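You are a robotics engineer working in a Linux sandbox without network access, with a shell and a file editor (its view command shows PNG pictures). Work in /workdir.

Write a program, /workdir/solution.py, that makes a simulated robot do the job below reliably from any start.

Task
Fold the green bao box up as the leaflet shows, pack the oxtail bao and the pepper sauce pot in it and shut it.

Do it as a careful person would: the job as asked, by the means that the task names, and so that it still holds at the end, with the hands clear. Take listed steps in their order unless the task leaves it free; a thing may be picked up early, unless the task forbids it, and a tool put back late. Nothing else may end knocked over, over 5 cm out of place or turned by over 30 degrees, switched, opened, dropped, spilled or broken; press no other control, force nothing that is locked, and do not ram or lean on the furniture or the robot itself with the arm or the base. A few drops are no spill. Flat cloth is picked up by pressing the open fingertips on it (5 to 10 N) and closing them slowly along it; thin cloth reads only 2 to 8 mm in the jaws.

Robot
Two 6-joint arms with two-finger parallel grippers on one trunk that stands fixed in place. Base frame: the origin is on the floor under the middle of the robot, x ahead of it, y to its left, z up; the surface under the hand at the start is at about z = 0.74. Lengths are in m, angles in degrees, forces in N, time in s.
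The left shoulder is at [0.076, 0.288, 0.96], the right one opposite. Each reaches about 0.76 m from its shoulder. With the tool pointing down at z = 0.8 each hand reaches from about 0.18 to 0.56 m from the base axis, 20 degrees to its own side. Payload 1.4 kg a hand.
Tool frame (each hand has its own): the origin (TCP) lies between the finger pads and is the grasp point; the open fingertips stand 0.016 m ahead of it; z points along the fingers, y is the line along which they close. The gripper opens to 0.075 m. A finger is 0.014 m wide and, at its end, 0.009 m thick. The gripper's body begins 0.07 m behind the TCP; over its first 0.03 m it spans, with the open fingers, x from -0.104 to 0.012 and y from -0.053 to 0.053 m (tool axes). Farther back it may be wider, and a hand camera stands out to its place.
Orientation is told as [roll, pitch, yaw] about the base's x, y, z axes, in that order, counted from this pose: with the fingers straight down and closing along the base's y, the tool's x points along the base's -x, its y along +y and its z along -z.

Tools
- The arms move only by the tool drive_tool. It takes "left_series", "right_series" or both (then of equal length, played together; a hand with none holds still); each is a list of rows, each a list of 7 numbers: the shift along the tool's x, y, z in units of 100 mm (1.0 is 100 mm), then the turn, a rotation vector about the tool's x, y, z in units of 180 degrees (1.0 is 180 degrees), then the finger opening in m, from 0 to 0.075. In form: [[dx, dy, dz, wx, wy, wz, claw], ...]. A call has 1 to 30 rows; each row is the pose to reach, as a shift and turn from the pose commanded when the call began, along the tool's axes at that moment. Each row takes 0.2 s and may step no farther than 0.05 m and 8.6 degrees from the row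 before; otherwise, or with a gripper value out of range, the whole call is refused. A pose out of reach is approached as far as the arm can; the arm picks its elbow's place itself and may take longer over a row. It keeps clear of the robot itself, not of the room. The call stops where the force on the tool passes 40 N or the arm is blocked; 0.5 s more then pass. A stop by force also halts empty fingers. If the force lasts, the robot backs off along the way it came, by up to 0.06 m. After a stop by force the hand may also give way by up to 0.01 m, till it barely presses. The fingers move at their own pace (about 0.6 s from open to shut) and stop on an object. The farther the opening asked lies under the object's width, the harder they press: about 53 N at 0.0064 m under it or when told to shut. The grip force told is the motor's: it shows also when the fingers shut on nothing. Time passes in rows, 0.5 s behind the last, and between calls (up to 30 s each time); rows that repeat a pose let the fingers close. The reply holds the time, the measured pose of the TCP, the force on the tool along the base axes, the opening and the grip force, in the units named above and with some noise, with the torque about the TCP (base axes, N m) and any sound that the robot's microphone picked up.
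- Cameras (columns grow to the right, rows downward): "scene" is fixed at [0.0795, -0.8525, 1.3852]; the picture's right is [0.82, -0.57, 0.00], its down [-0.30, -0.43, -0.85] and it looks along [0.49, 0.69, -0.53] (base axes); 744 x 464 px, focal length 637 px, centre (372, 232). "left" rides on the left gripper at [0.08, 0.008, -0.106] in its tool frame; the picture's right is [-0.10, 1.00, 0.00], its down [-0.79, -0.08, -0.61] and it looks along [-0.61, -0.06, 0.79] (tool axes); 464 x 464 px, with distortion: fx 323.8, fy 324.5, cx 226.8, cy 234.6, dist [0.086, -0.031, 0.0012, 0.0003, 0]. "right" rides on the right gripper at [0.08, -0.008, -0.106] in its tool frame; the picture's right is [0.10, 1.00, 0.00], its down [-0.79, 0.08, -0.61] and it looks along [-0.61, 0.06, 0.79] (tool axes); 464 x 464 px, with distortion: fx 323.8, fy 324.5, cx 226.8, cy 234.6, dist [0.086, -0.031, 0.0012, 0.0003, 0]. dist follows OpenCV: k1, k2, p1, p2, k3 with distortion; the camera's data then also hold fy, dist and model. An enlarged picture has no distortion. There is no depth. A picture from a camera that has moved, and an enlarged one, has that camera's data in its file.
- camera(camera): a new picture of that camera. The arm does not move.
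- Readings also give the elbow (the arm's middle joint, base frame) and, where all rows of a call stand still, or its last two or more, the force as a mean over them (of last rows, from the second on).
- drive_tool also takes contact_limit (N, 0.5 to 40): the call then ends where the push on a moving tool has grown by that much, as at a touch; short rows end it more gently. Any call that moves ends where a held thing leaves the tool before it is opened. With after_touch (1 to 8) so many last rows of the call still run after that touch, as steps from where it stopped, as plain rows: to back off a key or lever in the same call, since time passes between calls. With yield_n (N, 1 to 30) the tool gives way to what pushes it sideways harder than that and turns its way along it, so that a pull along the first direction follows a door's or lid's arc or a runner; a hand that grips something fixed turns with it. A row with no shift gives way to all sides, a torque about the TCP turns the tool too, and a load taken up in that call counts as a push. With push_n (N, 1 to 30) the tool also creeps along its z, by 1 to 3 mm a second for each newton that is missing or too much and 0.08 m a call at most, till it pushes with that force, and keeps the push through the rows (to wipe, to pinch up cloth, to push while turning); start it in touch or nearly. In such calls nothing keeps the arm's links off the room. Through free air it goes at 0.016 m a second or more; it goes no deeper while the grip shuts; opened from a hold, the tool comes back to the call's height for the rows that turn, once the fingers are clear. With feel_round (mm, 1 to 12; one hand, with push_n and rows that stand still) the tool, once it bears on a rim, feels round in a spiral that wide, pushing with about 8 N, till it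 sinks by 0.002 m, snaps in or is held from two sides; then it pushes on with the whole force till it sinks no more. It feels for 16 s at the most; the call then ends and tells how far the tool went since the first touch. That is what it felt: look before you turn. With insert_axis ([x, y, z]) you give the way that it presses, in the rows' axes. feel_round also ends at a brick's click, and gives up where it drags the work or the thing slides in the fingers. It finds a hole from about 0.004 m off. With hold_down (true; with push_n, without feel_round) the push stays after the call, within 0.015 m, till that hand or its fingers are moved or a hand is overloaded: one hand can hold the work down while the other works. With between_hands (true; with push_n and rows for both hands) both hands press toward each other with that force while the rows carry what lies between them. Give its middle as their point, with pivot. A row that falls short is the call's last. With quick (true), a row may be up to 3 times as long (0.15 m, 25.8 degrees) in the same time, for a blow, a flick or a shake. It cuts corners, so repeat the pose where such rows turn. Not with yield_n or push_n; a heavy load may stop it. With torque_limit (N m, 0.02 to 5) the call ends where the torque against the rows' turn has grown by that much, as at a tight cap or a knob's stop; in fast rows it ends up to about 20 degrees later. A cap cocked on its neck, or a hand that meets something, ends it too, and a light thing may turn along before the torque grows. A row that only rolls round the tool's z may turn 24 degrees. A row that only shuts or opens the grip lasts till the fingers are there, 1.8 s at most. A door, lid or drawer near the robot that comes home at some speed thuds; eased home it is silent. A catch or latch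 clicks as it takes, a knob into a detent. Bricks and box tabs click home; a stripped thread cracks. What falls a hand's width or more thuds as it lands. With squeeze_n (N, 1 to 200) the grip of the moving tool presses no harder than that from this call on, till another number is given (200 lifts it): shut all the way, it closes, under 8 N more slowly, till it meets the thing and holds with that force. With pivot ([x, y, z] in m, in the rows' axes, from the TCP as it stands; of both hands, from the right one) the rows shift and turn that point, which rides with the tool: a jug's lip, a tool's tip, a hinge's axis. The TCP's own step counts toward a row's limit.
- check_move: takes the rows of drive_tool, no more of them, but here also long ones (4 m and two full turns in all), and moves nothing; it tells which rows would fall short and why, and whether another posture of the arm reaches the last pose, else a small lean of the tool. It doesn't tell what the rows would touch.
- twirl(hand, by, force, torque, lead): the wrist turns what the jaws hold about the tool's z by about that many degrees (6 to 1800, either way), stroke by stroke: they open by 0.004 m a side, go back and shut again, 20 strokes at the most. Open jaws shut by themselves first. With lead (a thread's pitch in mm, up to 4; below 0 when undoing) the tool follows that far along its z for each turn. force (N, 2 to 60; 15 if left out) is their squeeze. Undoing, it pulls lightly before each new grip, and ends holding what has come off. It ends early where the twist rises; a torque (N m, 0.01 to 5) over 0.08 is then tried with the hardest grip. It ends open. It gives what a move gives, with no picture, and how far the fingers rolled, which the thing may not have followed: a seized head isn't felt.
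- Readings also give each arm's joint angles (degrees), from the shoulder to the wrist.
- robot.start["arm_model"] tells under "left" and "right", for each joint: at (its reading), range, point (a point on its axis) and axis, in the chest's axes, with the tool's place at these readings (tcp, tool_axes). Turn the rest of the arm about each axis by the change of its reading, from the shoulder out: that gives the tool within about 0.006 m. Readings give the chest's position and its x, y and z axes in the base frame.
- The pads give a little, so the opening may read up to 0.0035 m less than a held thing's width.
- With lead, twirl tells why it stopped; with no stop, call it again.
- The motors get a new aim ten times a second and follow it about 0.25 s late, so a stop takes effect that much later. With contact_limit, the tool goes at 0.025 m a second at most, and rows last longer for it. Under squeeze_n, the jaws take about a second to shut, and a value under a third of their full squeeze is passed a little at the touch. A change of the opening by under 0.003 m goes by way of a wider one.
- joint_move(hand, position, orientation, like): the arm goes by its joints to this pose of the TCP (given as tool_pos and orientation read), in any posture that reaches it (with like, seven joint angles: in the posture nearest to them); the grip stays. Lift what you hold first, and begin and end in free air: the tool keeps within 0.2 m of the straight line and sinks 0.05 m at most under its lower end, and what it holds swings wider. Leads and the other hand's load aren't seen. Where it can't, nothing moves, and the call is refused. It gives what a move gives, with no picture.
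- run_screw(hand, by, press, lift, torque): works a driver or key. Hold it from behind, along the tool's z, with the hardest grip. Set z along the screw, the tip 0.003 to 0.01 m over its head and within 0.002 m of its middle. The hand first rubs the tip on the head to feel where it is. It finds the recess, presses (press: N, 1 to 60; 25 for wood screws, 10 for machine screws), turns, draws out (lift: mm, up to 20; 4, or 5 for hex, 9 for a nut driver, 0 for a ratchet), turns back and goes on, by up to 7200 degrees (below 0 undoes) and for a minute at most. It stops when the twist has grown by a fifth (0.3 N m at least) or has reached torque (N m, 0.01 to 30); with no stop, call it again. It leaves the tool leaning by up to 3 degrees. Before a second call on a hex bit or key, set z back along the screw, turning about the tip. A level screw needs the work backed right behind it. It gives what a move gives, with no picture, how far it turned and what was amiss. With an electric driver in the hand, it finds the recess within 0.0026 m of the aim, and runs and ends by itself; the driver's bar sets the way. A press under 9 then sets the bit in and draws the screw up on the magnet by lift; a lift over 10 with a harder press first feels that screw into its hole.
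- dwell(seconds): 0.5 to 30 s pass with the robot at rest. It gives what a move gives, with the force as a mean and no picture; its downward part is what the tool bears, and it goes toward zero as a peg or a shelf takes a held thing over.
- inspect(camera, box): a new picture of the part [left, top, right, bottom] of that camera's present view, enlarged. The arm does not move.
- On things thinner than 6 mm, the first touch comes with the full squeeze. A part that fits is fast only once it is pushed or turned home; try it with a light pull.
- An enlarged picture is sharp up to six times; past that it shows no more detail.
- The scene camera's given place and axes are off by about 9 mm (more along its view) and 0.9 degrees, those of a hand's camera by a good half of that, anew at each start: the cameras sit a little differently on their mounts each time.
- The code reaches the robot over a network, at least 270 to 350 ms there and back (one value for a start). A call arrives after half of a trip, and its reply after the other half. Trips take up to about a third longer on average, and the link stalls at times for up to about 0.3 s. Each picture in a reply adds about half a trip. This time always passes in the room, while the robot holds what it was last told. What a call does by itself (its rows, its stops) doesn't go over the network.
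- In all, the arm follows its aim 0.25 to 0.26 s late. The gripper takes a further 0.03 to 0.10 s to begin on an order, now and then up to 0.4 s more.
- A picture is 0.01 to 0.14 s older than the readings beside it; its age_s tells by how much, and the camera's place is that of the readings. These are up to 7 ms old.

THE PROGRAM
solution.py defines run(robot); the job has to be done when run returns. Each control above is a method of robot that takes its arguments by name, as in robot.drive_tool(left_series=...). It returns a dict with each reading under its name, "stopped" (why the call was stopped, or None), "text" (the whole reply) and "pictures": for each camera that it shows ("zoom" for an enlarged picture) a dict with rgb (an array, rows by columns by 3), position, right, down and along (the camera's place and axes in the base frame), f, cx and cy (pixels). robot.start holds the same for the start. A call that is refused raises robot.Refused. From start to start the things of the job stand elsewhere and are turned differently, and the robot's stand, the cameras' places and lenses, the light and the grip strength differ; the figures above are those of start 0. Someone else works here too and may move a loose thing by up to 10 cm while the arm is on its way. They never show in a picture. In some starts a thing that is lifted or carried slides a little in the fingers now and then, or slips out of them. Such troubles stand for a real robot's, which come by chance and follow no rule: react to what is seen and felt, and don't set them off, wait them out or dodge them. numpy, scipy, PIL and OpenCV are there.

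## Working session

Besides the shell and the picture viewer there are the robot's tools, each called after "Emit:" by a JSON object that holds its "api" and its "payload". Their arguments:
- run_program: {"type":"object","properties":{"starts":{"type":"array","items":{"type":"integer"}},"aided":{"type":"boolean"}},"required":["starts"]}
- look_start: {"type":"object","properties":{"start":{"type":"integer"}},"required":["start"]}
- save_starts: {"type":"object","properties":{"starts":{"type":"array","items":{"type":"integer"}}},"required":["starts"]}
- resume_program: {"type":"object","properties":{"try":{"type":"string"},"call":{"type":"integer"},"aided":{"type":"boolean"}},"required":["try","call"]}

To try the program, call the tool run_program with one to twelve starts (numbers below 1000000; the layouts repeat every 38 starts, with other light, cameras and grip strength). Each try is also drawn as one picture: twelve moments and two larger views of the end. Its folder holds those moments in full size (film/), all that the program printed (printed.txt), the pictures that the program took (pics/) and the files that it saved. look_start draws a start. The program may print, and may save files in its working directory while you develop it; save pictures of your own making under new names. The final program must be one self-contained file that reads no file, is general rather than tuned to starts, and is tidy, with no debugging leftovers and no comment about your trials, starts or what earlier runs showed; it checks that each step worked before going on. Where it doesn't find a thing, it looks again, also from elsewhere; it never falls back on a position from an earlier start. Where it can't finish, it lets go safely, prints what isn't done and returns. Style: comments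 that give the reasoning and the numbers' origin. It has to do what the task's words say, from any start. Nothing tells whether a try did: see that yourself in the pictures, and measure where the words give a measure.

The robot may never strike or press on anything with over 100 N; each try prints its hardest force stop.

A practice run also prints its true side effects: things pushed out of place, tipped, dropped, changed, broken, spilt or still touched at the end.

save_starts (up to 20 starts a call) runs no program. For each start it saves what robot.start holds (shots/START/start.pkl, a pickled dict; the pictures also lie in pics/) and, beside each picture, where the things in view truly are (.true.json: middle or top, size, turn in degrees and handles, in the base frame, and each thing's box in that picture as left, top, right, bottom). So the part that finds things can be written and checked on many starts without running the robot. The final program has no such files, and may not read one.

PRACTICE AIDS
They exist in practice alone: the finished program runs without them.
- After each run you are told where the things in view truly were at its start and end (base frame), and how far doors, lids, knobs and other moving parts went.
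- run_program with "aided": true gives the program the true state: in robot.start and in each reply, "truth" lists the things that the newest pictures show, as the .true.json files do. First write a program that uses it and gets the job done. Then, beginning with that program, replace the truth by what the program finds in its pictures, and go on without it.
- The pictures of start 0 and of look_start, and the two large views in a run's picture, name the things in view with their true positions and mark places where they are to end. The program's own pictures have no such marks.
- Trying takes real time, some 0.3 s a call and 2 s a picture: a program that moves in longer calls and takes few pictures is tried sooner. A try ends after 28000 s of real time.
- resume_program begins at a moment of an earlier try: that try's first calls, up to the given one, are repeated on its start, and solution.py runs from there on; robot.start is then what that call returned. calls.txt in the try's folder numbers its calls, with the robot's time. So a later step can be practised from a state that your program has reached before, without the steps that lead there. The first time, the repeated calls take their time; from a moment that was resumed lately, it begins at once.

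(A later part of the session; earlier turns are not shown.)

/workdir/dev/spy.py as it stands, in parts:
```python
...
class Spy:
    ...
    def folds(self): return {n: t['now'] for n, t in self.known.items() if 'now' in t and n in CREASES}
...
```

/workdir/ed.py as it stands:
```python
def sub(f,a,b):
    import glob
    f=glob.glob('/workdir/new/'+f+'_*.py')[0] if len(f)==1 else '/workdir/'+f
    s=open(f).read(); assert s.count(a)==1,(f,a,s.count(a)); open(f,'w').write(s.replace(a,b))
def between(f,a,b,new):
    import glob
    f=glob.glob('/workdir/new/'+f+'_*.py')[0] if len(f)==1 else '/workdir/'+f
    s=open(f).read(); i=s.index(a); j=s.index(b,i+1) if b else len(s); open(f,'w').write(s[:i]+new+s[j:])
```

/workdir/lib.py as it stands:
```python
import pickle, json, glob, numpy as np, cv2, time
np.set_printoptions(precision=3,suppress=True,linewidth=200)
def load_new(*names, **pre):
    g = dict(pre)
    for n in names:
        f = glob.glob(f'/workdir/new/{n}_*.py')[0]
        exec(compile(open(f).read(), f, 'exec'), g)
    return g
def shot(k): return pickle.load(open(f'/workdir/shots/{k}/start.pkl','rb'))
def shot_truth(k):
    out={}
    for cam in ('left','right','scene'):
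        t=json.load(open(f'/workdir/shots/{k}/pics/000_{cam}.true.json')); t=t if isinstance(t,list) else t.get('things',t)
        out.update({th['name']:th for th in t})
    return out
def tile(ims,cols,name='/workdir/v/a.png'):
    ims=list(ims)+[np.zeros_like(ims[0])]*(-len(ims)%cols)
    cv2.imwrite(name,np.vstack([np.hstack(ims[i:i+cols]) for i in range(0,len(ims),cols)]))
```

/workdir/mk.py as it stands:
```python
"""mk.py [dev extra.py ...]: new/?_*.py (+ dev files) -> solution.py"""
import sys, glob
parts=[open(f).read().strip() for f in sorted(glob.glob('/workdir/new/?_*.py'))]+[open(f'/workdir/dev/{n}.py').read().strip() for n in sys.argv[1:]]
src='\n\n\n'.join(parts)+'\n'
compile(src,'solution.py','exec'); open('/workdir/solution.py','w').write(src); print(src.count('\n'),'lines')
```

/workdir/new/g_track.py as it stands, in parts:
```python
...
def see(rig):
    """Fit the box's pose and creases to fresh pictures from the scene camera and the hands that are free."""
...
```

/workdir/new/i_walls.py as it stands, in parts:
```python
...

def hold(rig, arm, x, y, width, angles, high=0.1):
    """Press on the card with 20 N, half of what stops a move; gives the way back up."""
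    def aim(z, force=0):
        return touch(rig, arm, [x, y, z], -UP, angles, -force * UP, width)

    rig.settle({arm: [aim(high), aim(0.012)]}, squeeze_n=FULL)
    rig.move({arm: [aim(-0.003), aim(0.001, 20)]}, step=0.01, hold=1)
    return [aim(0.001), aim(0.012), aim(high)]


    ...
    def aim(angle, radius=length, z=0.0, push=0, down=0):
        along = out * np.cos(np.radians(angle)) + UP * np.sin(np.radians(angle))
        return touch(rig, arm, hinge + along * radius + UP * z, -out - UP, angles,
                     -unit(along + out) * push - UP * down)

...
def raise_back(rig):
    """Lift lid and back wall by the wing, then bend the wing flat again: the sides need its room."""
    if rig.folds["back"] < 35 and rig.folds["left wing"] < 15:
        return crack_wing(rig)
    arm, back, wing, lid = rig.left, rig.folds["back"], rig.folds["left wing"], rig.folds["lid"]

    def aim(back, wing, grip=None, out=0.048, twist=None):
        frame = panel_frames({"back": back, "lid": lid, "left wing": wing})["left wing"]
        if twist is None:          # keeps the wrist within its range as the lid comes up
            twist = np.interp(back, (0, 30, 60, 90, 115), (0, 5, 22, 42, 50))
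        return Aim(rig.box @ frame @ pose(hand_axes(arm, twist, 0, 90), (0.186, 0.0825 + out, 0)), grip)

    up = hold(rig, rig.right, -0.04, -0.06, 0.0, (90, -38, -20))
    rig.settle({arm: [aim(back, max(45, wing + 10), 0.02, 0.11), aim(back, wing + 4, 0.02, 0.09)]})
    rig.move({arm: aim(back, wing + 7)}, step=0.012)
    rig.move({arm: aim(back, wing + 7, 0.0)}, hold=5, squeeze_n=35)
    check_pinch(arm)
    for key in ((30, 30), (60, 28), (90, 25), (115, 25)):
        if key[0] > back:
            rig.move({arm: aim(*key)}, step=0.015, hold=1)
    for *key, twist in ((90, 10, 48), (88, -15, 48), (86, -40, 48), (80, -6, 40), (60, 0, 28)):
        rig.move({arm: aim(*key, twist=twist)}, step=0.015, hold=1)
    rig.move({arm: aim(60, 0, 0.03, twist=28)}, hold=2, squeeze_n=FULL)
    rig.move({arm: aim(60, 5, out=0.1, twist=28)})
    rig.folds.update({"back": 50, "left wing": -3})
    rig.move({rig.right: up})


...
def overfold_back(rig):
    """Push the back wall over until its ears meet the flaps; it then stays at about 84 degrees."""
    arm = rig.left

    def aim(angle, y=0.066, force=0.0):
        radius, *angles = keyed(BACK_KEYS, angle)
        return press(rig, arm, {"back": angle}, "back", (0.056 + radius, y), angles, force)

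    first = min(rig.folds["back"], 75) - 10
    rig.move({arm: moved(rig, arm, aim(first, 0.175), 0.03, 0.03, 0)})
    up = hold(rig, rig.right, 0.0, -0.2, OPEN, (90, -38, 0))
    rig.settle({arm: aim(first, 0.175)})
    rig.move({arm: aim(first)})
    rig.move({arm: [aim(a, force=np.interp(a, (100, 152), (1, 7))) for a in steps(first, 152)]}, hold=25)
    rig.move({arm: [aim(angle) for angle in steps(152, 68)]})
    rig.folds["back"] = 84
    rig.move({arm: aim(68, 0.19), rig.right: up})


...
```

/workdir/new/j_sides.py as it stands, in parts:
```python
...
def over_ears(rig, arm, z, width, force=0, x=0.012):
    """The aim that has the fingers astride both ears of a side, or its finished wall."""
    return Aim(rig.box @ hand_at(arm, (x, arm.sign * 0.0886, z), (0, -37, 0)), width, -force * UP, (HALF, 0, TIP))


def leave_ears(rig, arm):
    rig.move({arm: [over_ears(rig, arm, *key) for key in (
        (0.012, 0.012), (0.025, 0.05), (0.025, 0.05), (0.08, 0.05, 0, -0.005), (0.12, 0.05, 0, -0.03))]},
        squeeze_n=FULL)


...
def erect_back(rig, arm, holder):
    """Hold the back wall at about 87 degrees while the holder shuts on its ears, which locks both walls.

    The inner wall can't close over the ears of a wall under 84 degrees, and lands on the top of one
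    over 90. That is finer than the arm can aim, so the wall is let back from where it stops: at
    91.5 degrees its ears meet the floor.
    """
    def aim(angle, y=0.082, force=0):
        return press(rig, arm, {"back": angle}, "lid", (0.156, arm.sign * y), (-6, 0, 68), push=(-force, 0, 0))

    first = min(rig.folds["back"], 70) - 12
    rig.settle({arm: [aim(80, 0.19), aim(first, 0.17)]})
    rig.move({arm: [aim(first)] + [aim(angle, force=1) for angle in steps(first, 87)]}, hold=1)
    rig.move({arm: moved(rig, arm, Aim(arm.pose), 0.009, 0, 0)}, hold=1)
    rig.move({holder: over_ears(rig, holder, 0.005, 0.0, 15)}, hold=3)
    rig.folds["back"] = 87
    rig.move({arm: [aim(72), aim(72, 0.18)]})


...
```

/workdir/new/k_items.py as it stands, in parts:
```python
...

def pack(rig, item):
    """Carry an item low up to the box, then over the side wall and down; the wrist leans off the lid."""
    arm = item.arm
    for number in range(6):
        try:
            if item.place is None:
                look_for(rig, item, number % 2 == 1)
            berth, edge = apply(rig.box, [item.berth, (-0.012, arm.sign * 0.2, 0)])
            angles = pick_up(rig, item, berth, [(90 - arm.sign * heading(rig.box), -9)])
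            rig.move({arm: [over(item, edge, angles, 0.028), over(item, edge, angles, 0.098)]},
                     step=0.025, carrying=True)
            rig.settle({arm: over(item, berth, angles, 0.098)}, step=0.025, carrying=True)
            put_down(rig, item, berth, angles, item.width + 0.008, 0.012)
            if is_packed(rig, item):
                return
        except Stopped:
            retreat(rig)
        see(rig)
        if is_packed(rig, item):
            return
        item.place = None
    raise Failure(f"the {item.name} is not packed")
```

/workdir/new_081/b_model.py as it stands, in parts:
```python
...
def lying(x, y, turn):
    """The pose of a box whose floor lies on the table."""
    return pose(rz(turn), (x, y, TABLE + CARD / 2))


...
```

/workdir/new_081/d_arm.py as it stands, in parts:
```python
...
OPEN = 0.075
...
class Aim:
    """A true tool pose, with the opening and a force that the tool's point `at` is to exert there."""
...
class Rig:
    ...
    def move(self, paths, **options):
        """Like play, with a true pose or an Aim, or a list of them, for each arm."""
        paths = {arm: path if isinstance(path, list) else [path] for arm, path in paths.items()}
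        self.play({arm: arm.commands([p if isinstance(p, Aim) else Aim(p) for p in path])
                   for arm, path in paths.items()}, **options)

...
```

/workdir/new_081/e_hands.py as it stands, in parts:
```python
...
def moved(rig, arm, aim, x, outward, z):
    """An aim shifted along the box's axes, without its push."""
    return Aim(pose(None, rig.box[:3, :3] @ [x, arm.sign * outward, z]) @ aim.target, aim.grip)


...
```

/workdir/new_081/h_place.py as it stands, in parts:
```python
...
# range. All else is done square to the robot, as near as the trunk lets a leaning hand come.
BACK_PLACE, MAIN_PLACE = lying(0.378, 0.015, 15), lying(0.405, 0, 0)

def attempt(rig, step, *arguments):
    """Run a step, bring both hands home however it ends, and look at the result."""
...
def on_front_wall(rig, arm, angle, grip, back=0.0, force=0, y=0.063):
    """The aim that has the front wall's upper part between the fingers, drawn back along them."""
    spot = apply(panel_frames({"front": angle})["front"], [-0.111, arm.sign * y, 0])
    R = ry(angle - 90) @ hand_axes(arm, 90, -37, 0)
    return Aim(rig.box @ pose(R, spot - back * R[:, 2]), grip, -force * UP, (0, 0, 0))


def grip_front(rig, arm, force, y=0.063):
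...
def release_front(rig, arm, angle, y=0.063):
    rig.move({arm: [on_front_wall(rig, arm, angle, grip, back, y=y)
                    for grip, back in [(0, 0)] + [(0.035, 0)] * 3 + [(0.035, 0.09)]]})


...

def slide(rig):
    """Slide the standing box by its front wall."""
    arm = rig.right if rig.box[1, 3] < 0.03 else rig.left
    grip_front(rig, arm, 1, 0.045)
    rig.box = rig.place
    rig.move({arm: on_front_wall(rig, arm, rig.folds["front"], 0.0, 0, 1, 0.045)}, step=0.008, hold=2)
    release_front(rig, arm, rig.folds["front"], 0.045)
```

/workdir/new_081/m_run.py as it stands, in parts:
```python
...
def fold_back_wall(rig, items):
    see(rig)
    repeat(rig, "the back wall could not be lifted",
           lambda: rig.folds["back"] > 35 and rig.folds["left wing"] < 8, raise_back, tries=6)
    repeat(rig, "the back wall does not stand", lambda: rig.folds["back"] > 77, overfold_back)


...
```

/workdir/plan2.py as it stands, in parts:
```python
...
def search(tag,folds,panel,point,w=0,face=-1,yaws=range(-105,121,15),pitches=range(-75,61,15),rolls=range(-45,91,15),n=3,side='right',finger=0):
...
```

```bash
cd /workdir && cat > jumps.py <<'EOF'
import glob,re,sys,numpy as np
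for R in sorted(glob.glob('runs/0[789][0-9]_*')):
    if int(R[5:8])<int(sys.argv[1]): continue
    L=open(R+'/log.txt').read().split('\n'); last={}; out=[]
    for i,l in enumerate(L):
        m=re.match(r'\s+(oxtail bao|pepper sauce pot) \[([^\]]*)\] (\S+) (\S+)',l); nxt=next((x for x in L[i:] if x.startswith('#')),'')
        if m:
            p=np.array(eval(m[2])); n=m[1]
            if n in last and (np.linalg.norm(p-last[n])>0.015 or float(m[4])>20) and not re.search('pick_up|put_down|park|pack|both|slide|lid',nxt): out.append('%s %s->%s tilt %s at %s'%(n[:3],last[n],p,m[4],nxt[:30]))
            last[n]=p
        m=re.search(r'box\((-?\d+),(-?\d+),(\S+)\)',l)
        if m and l.startswith('#'):
            p=np.array([float(m[1]),float(m[2])])
            if 'b' in last and np.linalg.norm(p-last['b'])>18 and not re.search('drag|slide',l): out.append('box %s->%s at %s'%(last['b'],p,l[:30]))
            last['b']=p
    if out: print(R,*out,sep='\n   ')
EOF
python3 jumps.py 77; sed -n '/#26[4-9] /,/#287 /p' runs/081_start9/log.txt | cut -c1-140 | head -40
```

```text
runs/079_start2
   box [412.   9.]->[410.  -9.] at #381 home:642 L [176, 201, 9] 
   box [410.  -9.]->[401. -35.] at #382 retreat:653 L [164, 197, 
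runs/080_start14
   box [414.  14.]->[428.  -5.] at #320 roll_side:1227 L [-3, 118
   box [441. -12.]->[506.  -6.] at #327 retreat:655 R [-49, -109,
runs/080_start16
   box [429.  11.]->[468.  23.] at #360 retreat:655 R [-36, -91, 
runs/080_start3
   box [443.  23.]->[458.  35.] at #555 shut_lid:1488 R [-56, -3,
   box [468.  36.]->[471.  66.] at #566 grip_front:931 R [-82, -8
   box [471.  66.]->[474.  98.] at #567 grip_front:932 R [-87, -8
   box [474. 100.]->[498.  88.] at #574 grip_front:931 L [-78, 85
   box [498.  88.]->[539.  61.] at #575 grip_front:932 L [-83, 83
   box [544.  59.]->[569.  47.] at #582 grip_front:931 L [-79, 87
   box [569.  47.]->[607.  25.] at #583 grip_front:932 L [-82, 84
runs/080_start5
   box [415.  14.]->[427.  -2.] at #328 roll_side:1227 L [10, 76,
runs/081_start4
   box [411.  -3.]->[383.  -3.] at #494 both:1748 L [-18, 48, 80]
runs/081_start6
   box [413. -12.]->[379. -11.] at #501 both:1748 L [-20, 49, 73]
runs/081_start9
   box [408. -13.]->[361.  12.] at #246 fold_back_ear:1310 R [64,
   box [357.  20.]->[373.  31.] at #272 fold_front_ear:1331 R [-8
   box [418.  -1.]->[424.  27.] at #476 pack:1647 R [-24, -68, 10
   box [411. -14.]->[439. -13.] at #499 fold_lid_flaps:1703 R [33
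   box [402. -16.]->[371. -12.] at #555 both:1748 L [-19, 52, 74]
runs/082_start19
   box [385.  26.]->[336.  -4.] at #175 overfold_back:1266 L [68,
   box [391.  25.]->[342.  -7.] at #212 overfold_back:1266 L [68,
#264 fold_back_ear:1316 R [39, -80, 40] F [-1, -2, 2] w0.0 back=74 rbe=112
#265 fold_back_ear:1316 R [51, -55, 27] F [-1, -1, 0] w0.0 back=67 rbe=159
#266 fold_back_ear:1317 R [39, -158, 63] F [1, 1, -2] w0.0 rbe=85
#267 home:658 R [27, -252, 168] F [-1, 0, 0] w74.7 back=59
==   see (352,28,2.1) back=59 lfe=-6 li=-0 rbe=86 rw=41 q89 | err 1.6 0.3 TRUE lfe:0
#270 fold_front_ear:1328 R [-77, -162, 38] F [0, 0, 1] w0.0 
#271 fold_front_ear:1329 R [-77, -122, 39] F [0, 0, 0] w0.0 
#272 fold_front_ear:1331 R [-85, -105, 18] F [-6, -9, 8] w50.0 rfe=21 box(373,31,4.1)
#273 fold_front_ear:1331 R [-75, -70, 21] F [0, -1, 1] w11.4 rfe=16 box(371,27,2.5)
#274 fold_front_ear:1332 R [-77, -151, 65] F [0, 0, 0] w54.6 front=93 back=64 rfe=8 box(374,24,1.9)
#275 home:658 R [4, -255, 170] F [0, 0, 0] w75.0 
==   see (368,33,4.3) front=95 back=64 lfe=-0 li=-3 rfe=7 q91 | err 1.9 0.3
#278 fold_front_ear:1328 R [-73, -162, 37] F [-1, 0, 2] w0.0  box(372,23,1.3)
#279 fold_front_ear:1329 R [-75, -122, 39] F [3, 0, -1] w0.0 
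#280 fold_front_ear:1331 R [-62, -119, 27] F [-8, -15, 15] w49.3 rfe=34 rt=2 box(380,34,4.5)
#281 fold_front_ear:1331 R [-44, -119, 25] F [-4, -20, 14] w11.9  box(381,37,4.5)
#282 fold_front_ear:1332 R [-57, -155, 67] F [-1, 1, -3] w54.1 rfe=17 box(373,29,2.2)
#283 home:658 R [2, -259, 171] F [-2, 1, -1] w75.0 
==   see (368,38,4.6) rfe=19 q90 | err 1.8 0.5 TRUE li:0
#286 fold_ears:1350 L [-55, 67, 24] F [0, 0, 1] w1.3 front=89 back=66 box(356,34,2.5) TILT 9
#287 release_front:1139 L [-51, 114, 116] F [3, -1, 0] w35.4 front=82 rt=0 box(369,22,3.4)
```

```bash
cd /workdir && cp -r new new_082 && cat > e3.py <<'EOF'
from ed import *
sub('j','''    rig.move({arm: moved(rig, arm, Aim(arm.pose), 0.009, 0, 0)}, hold=1)
''','''    slack = np.interp(rig.folds[arm.side + " wing"], (-10, 0), (0.015, 0.009))       # a wing bent back bears too
    rig.move({arm: moved(rig, arm, Aim(arm.pose), slack, 0, 0)}, hold=1)
''')
sub('j','''        (0.012, 0.012), (0.025, 0.05), (0.025, 0.05), (0.08''','''        (0.007, 0.0), *[(0.007, 0.016)] * 4, (0.025, 0.05), (0.025, 0.05), (0.08''')
sub('j','''            rig.move({holder: over_ears(rig, holder, 0.005, 0.0, 15)}, hold=3)
        else:''','''            rig.move({holder: over_ears(rig, holder, 0.005, 0.0, 15)}, hold=5, squeeze_n=15)
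        else:''')
sub('i','def hold(rig, arm, x, y, width, angles, high=0.1):\n    """Press on the card with 20 N, half of what stops a move; gives the way back up."""',
        'def hold(rig, arm, x, y, width, angles, high=0.1, firmly=20):\n    """Press on the card with about half of the 40 N that stop a move; gives the way back up."""')
sub('i','aim(0.001, 20)]}','aim(0.001, firmly)]}')
sub('i','up = hold(rig, rig.right, 0.0, -0.2, OPEN, (90, -38, 0))','up = hold(rig, rig.right, 0.0, -0.195, OPEN, (90, -40, 0), firmly=25)')
sub('i','(86, -40, 48)','(86, -38, 48)')
sub('m','rig.folds["back"] > 77, overfold_back)','rig.folds["back"] > 77, overfold_back, tries=6)')
between('h','def slide(rig):','','''def slide(rig, square=False):
    """Slide the standing box by its front wall. Between locked sides, that wall then stays as it is turned."""
    arm, angle = rig.right if rig.box[1, 3] < 0.03 else rig.left, rig.folds["front"]
    grip_front(rig, arm, 1, 0.045)
    rig.box = rig.place
    rig.move({arm: on_front_wall(rig, arm, angle, 0.0, 0, 1, 0.045)}, step=0.008, hold=2)
    if square:
        rig.move({arm: [on_front_wall(rig, arm, a, 0.0, 0, 12, 0.045) for a in (angle, 91)]}, step=0.012, hold=3)
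        angle = rig.folds["front"] = 89
    release_front(rig, arm, angle, 0.045)
''')
sub('m','''        pack(rig, item)
        see(rig)
''','''        pack(rig, item)
        see(rig)
    rig.place = LID_PLACE
    attempt(rig, slide, True)
''')
sub('h','''BACK_PLACE, MAIN_PLACE = lying(0.378, 0.015, 15), lying(0.405, 0, 0)''','''BACK_PLACE, MAIN_PLACE, LID_PLACE = lying(0.378, 0.015, 15), lying(0.405, 0, 0), lying(0.405, 0, 0)''')
EOF
python3 e3.py && grep -h "see\|slide\|fold_lid_flaps\|shut_lid" runs/082_start1[058]/sum.txt | grep -A12 "fold_lid_flaps left" | cut -c1-50 | head -0; grep -B2 -A3 "STAGE fold the lid" runs/082_*/sum.txt | cut -c1-90
```

```text
runs/082_start10/sum.txt-#399   see (416,6,2.5)  q84 | err 1.5 0.3 TRUE rw:-0
runs/082_start10/sum.txt-#419   see (415,6,2.3)  q85 | err 1.9 0.4
runs/082_start10/sum.txt:#419 STAGE fold the lid's wings and tuck
runs/082_start10/sum.txt-#419 fold_lid_flaps left t=996 real=1888
runs/082_start10/sum.txt-#425   see (426,7,2.8) lid=2 tuck=43 q80 | err 1.2 0.1 TRUE tuck:
runs/082_start10/sum.txt-#433   see (421,4,2.9) lid=-1 tuck=45 lw=87 q83 | err 2.1 0.1 TRU
--
runs/082_start15/sum.txt-#394   see (414,8,4.9)  q82 | err 1.3 0.5
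runs/082_start15/sum.txt-#414   see (412,8,3.5)  q84 | err 1.5 0.4
runs/082_start15/sum.txt:#414 STAGE fold the lid's wings and tuck
runs/082_start15/sum.txt-#414 fold_lid_flaps left t=958 real=1844
runs/082_start15/sum.txt-#420   see (423,10,3.5) lid=3 tuck=43 rt=84 q82 | err 1.7 0.4 TRU
runs/082_start15/sum.txt-#428   see (422,7,3.2) lid=0 lw=87 q88 | err 2.1 0.4 TRUE tuck:40
--
runs/082_start18/sum.txt-#405   see (418,1,3.6)  q82 | err 1.6 0.2
runs/082_start18/sum.txt-#425   see (417,1,3.2)  q82 | err 1.7 0.6
runs/082_start18/sum.txt:#425 STAGE fold the lid's wings and tuck
runs/082_start18/sum.txt-#425 fold_lid_flaps left t=970 real=1888
runs/082_start18/sum.txt-#431   see (432,3,2.6) lid=3 tuck=43 q83 | err 2.1 0.1 TRUE tuck:
runs/082_start18/sum.txt-#439   see (429,-0,2.7) back=93 lid=-3 tuck=46 lw=85 q78 | err 2.
--
runs/082_start19/sum.txt-#459   see (414,-3,0.6) ro=91 q84 | err 1.9 0.2
runs/082_start19/sum.txt-#479   see (414,-2,0.5) front=82 q81 | err 1.6 0.2
runs/082_start19/sum.txt:#479 STAGE fold the lid's wings and tuck
runs/082_start19/sum.txt-#479 fold_lid_flaps left t=1164 real=2214
runs/082_start19/sum.txt-#485   see (424,-1,1.7) front=85 lid=2 tuck=44 q79 | err 1.5 0.5 
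runs/082_start19/sum.txt-#493   see (421,-2,1.7) lid=-1 lw=87 q78 | err 1.6 0.2 TRUE tuck:
```

```bash
cd /workdir && python3 - <<'EOF'
from ed import *
sub('m','    rig.place = LID_PLACE\n','')
sub('h','''BACK_PLACE, MAIN_PLACE, LID_PLACE = lying(0.378, 0.015, 15), lying(0.405, 0, 0), lying(0.405, 0, 0)''','''BACK_PLACE, MAIN_PLACE = lying(0.378, 0.015, 15), lying(0.405, 0, 0)''')
EOF
python3 dry2.py 0 0 0 "back wall" pack 2>&1 | cut -c1-200 | head -30; python3 mk.py spy
```

```text
== fold the back wall up
#22 {'left trunk': '-21 j5[0.12 0.2  1.02]'} raise_back:69 < fold_back_wall:18
#33 {'right card': '6 tip-1-right inner'} hold:9 < overfold_back:93 < fold_back_wall:20
   96 s
== fold the front wall up
   50 s
== fold the ears in
   106 s
== fold and lock the side walls
   184 s
== pack the bao and the pot
   59 s
== fold the lid's wings and tuck
#206 right margin 2 joint 4 row 16/24  fold_lid_flaps:46 < fold_wings:52
   63 s
== shut the lid
   30 s
2032 lines
```

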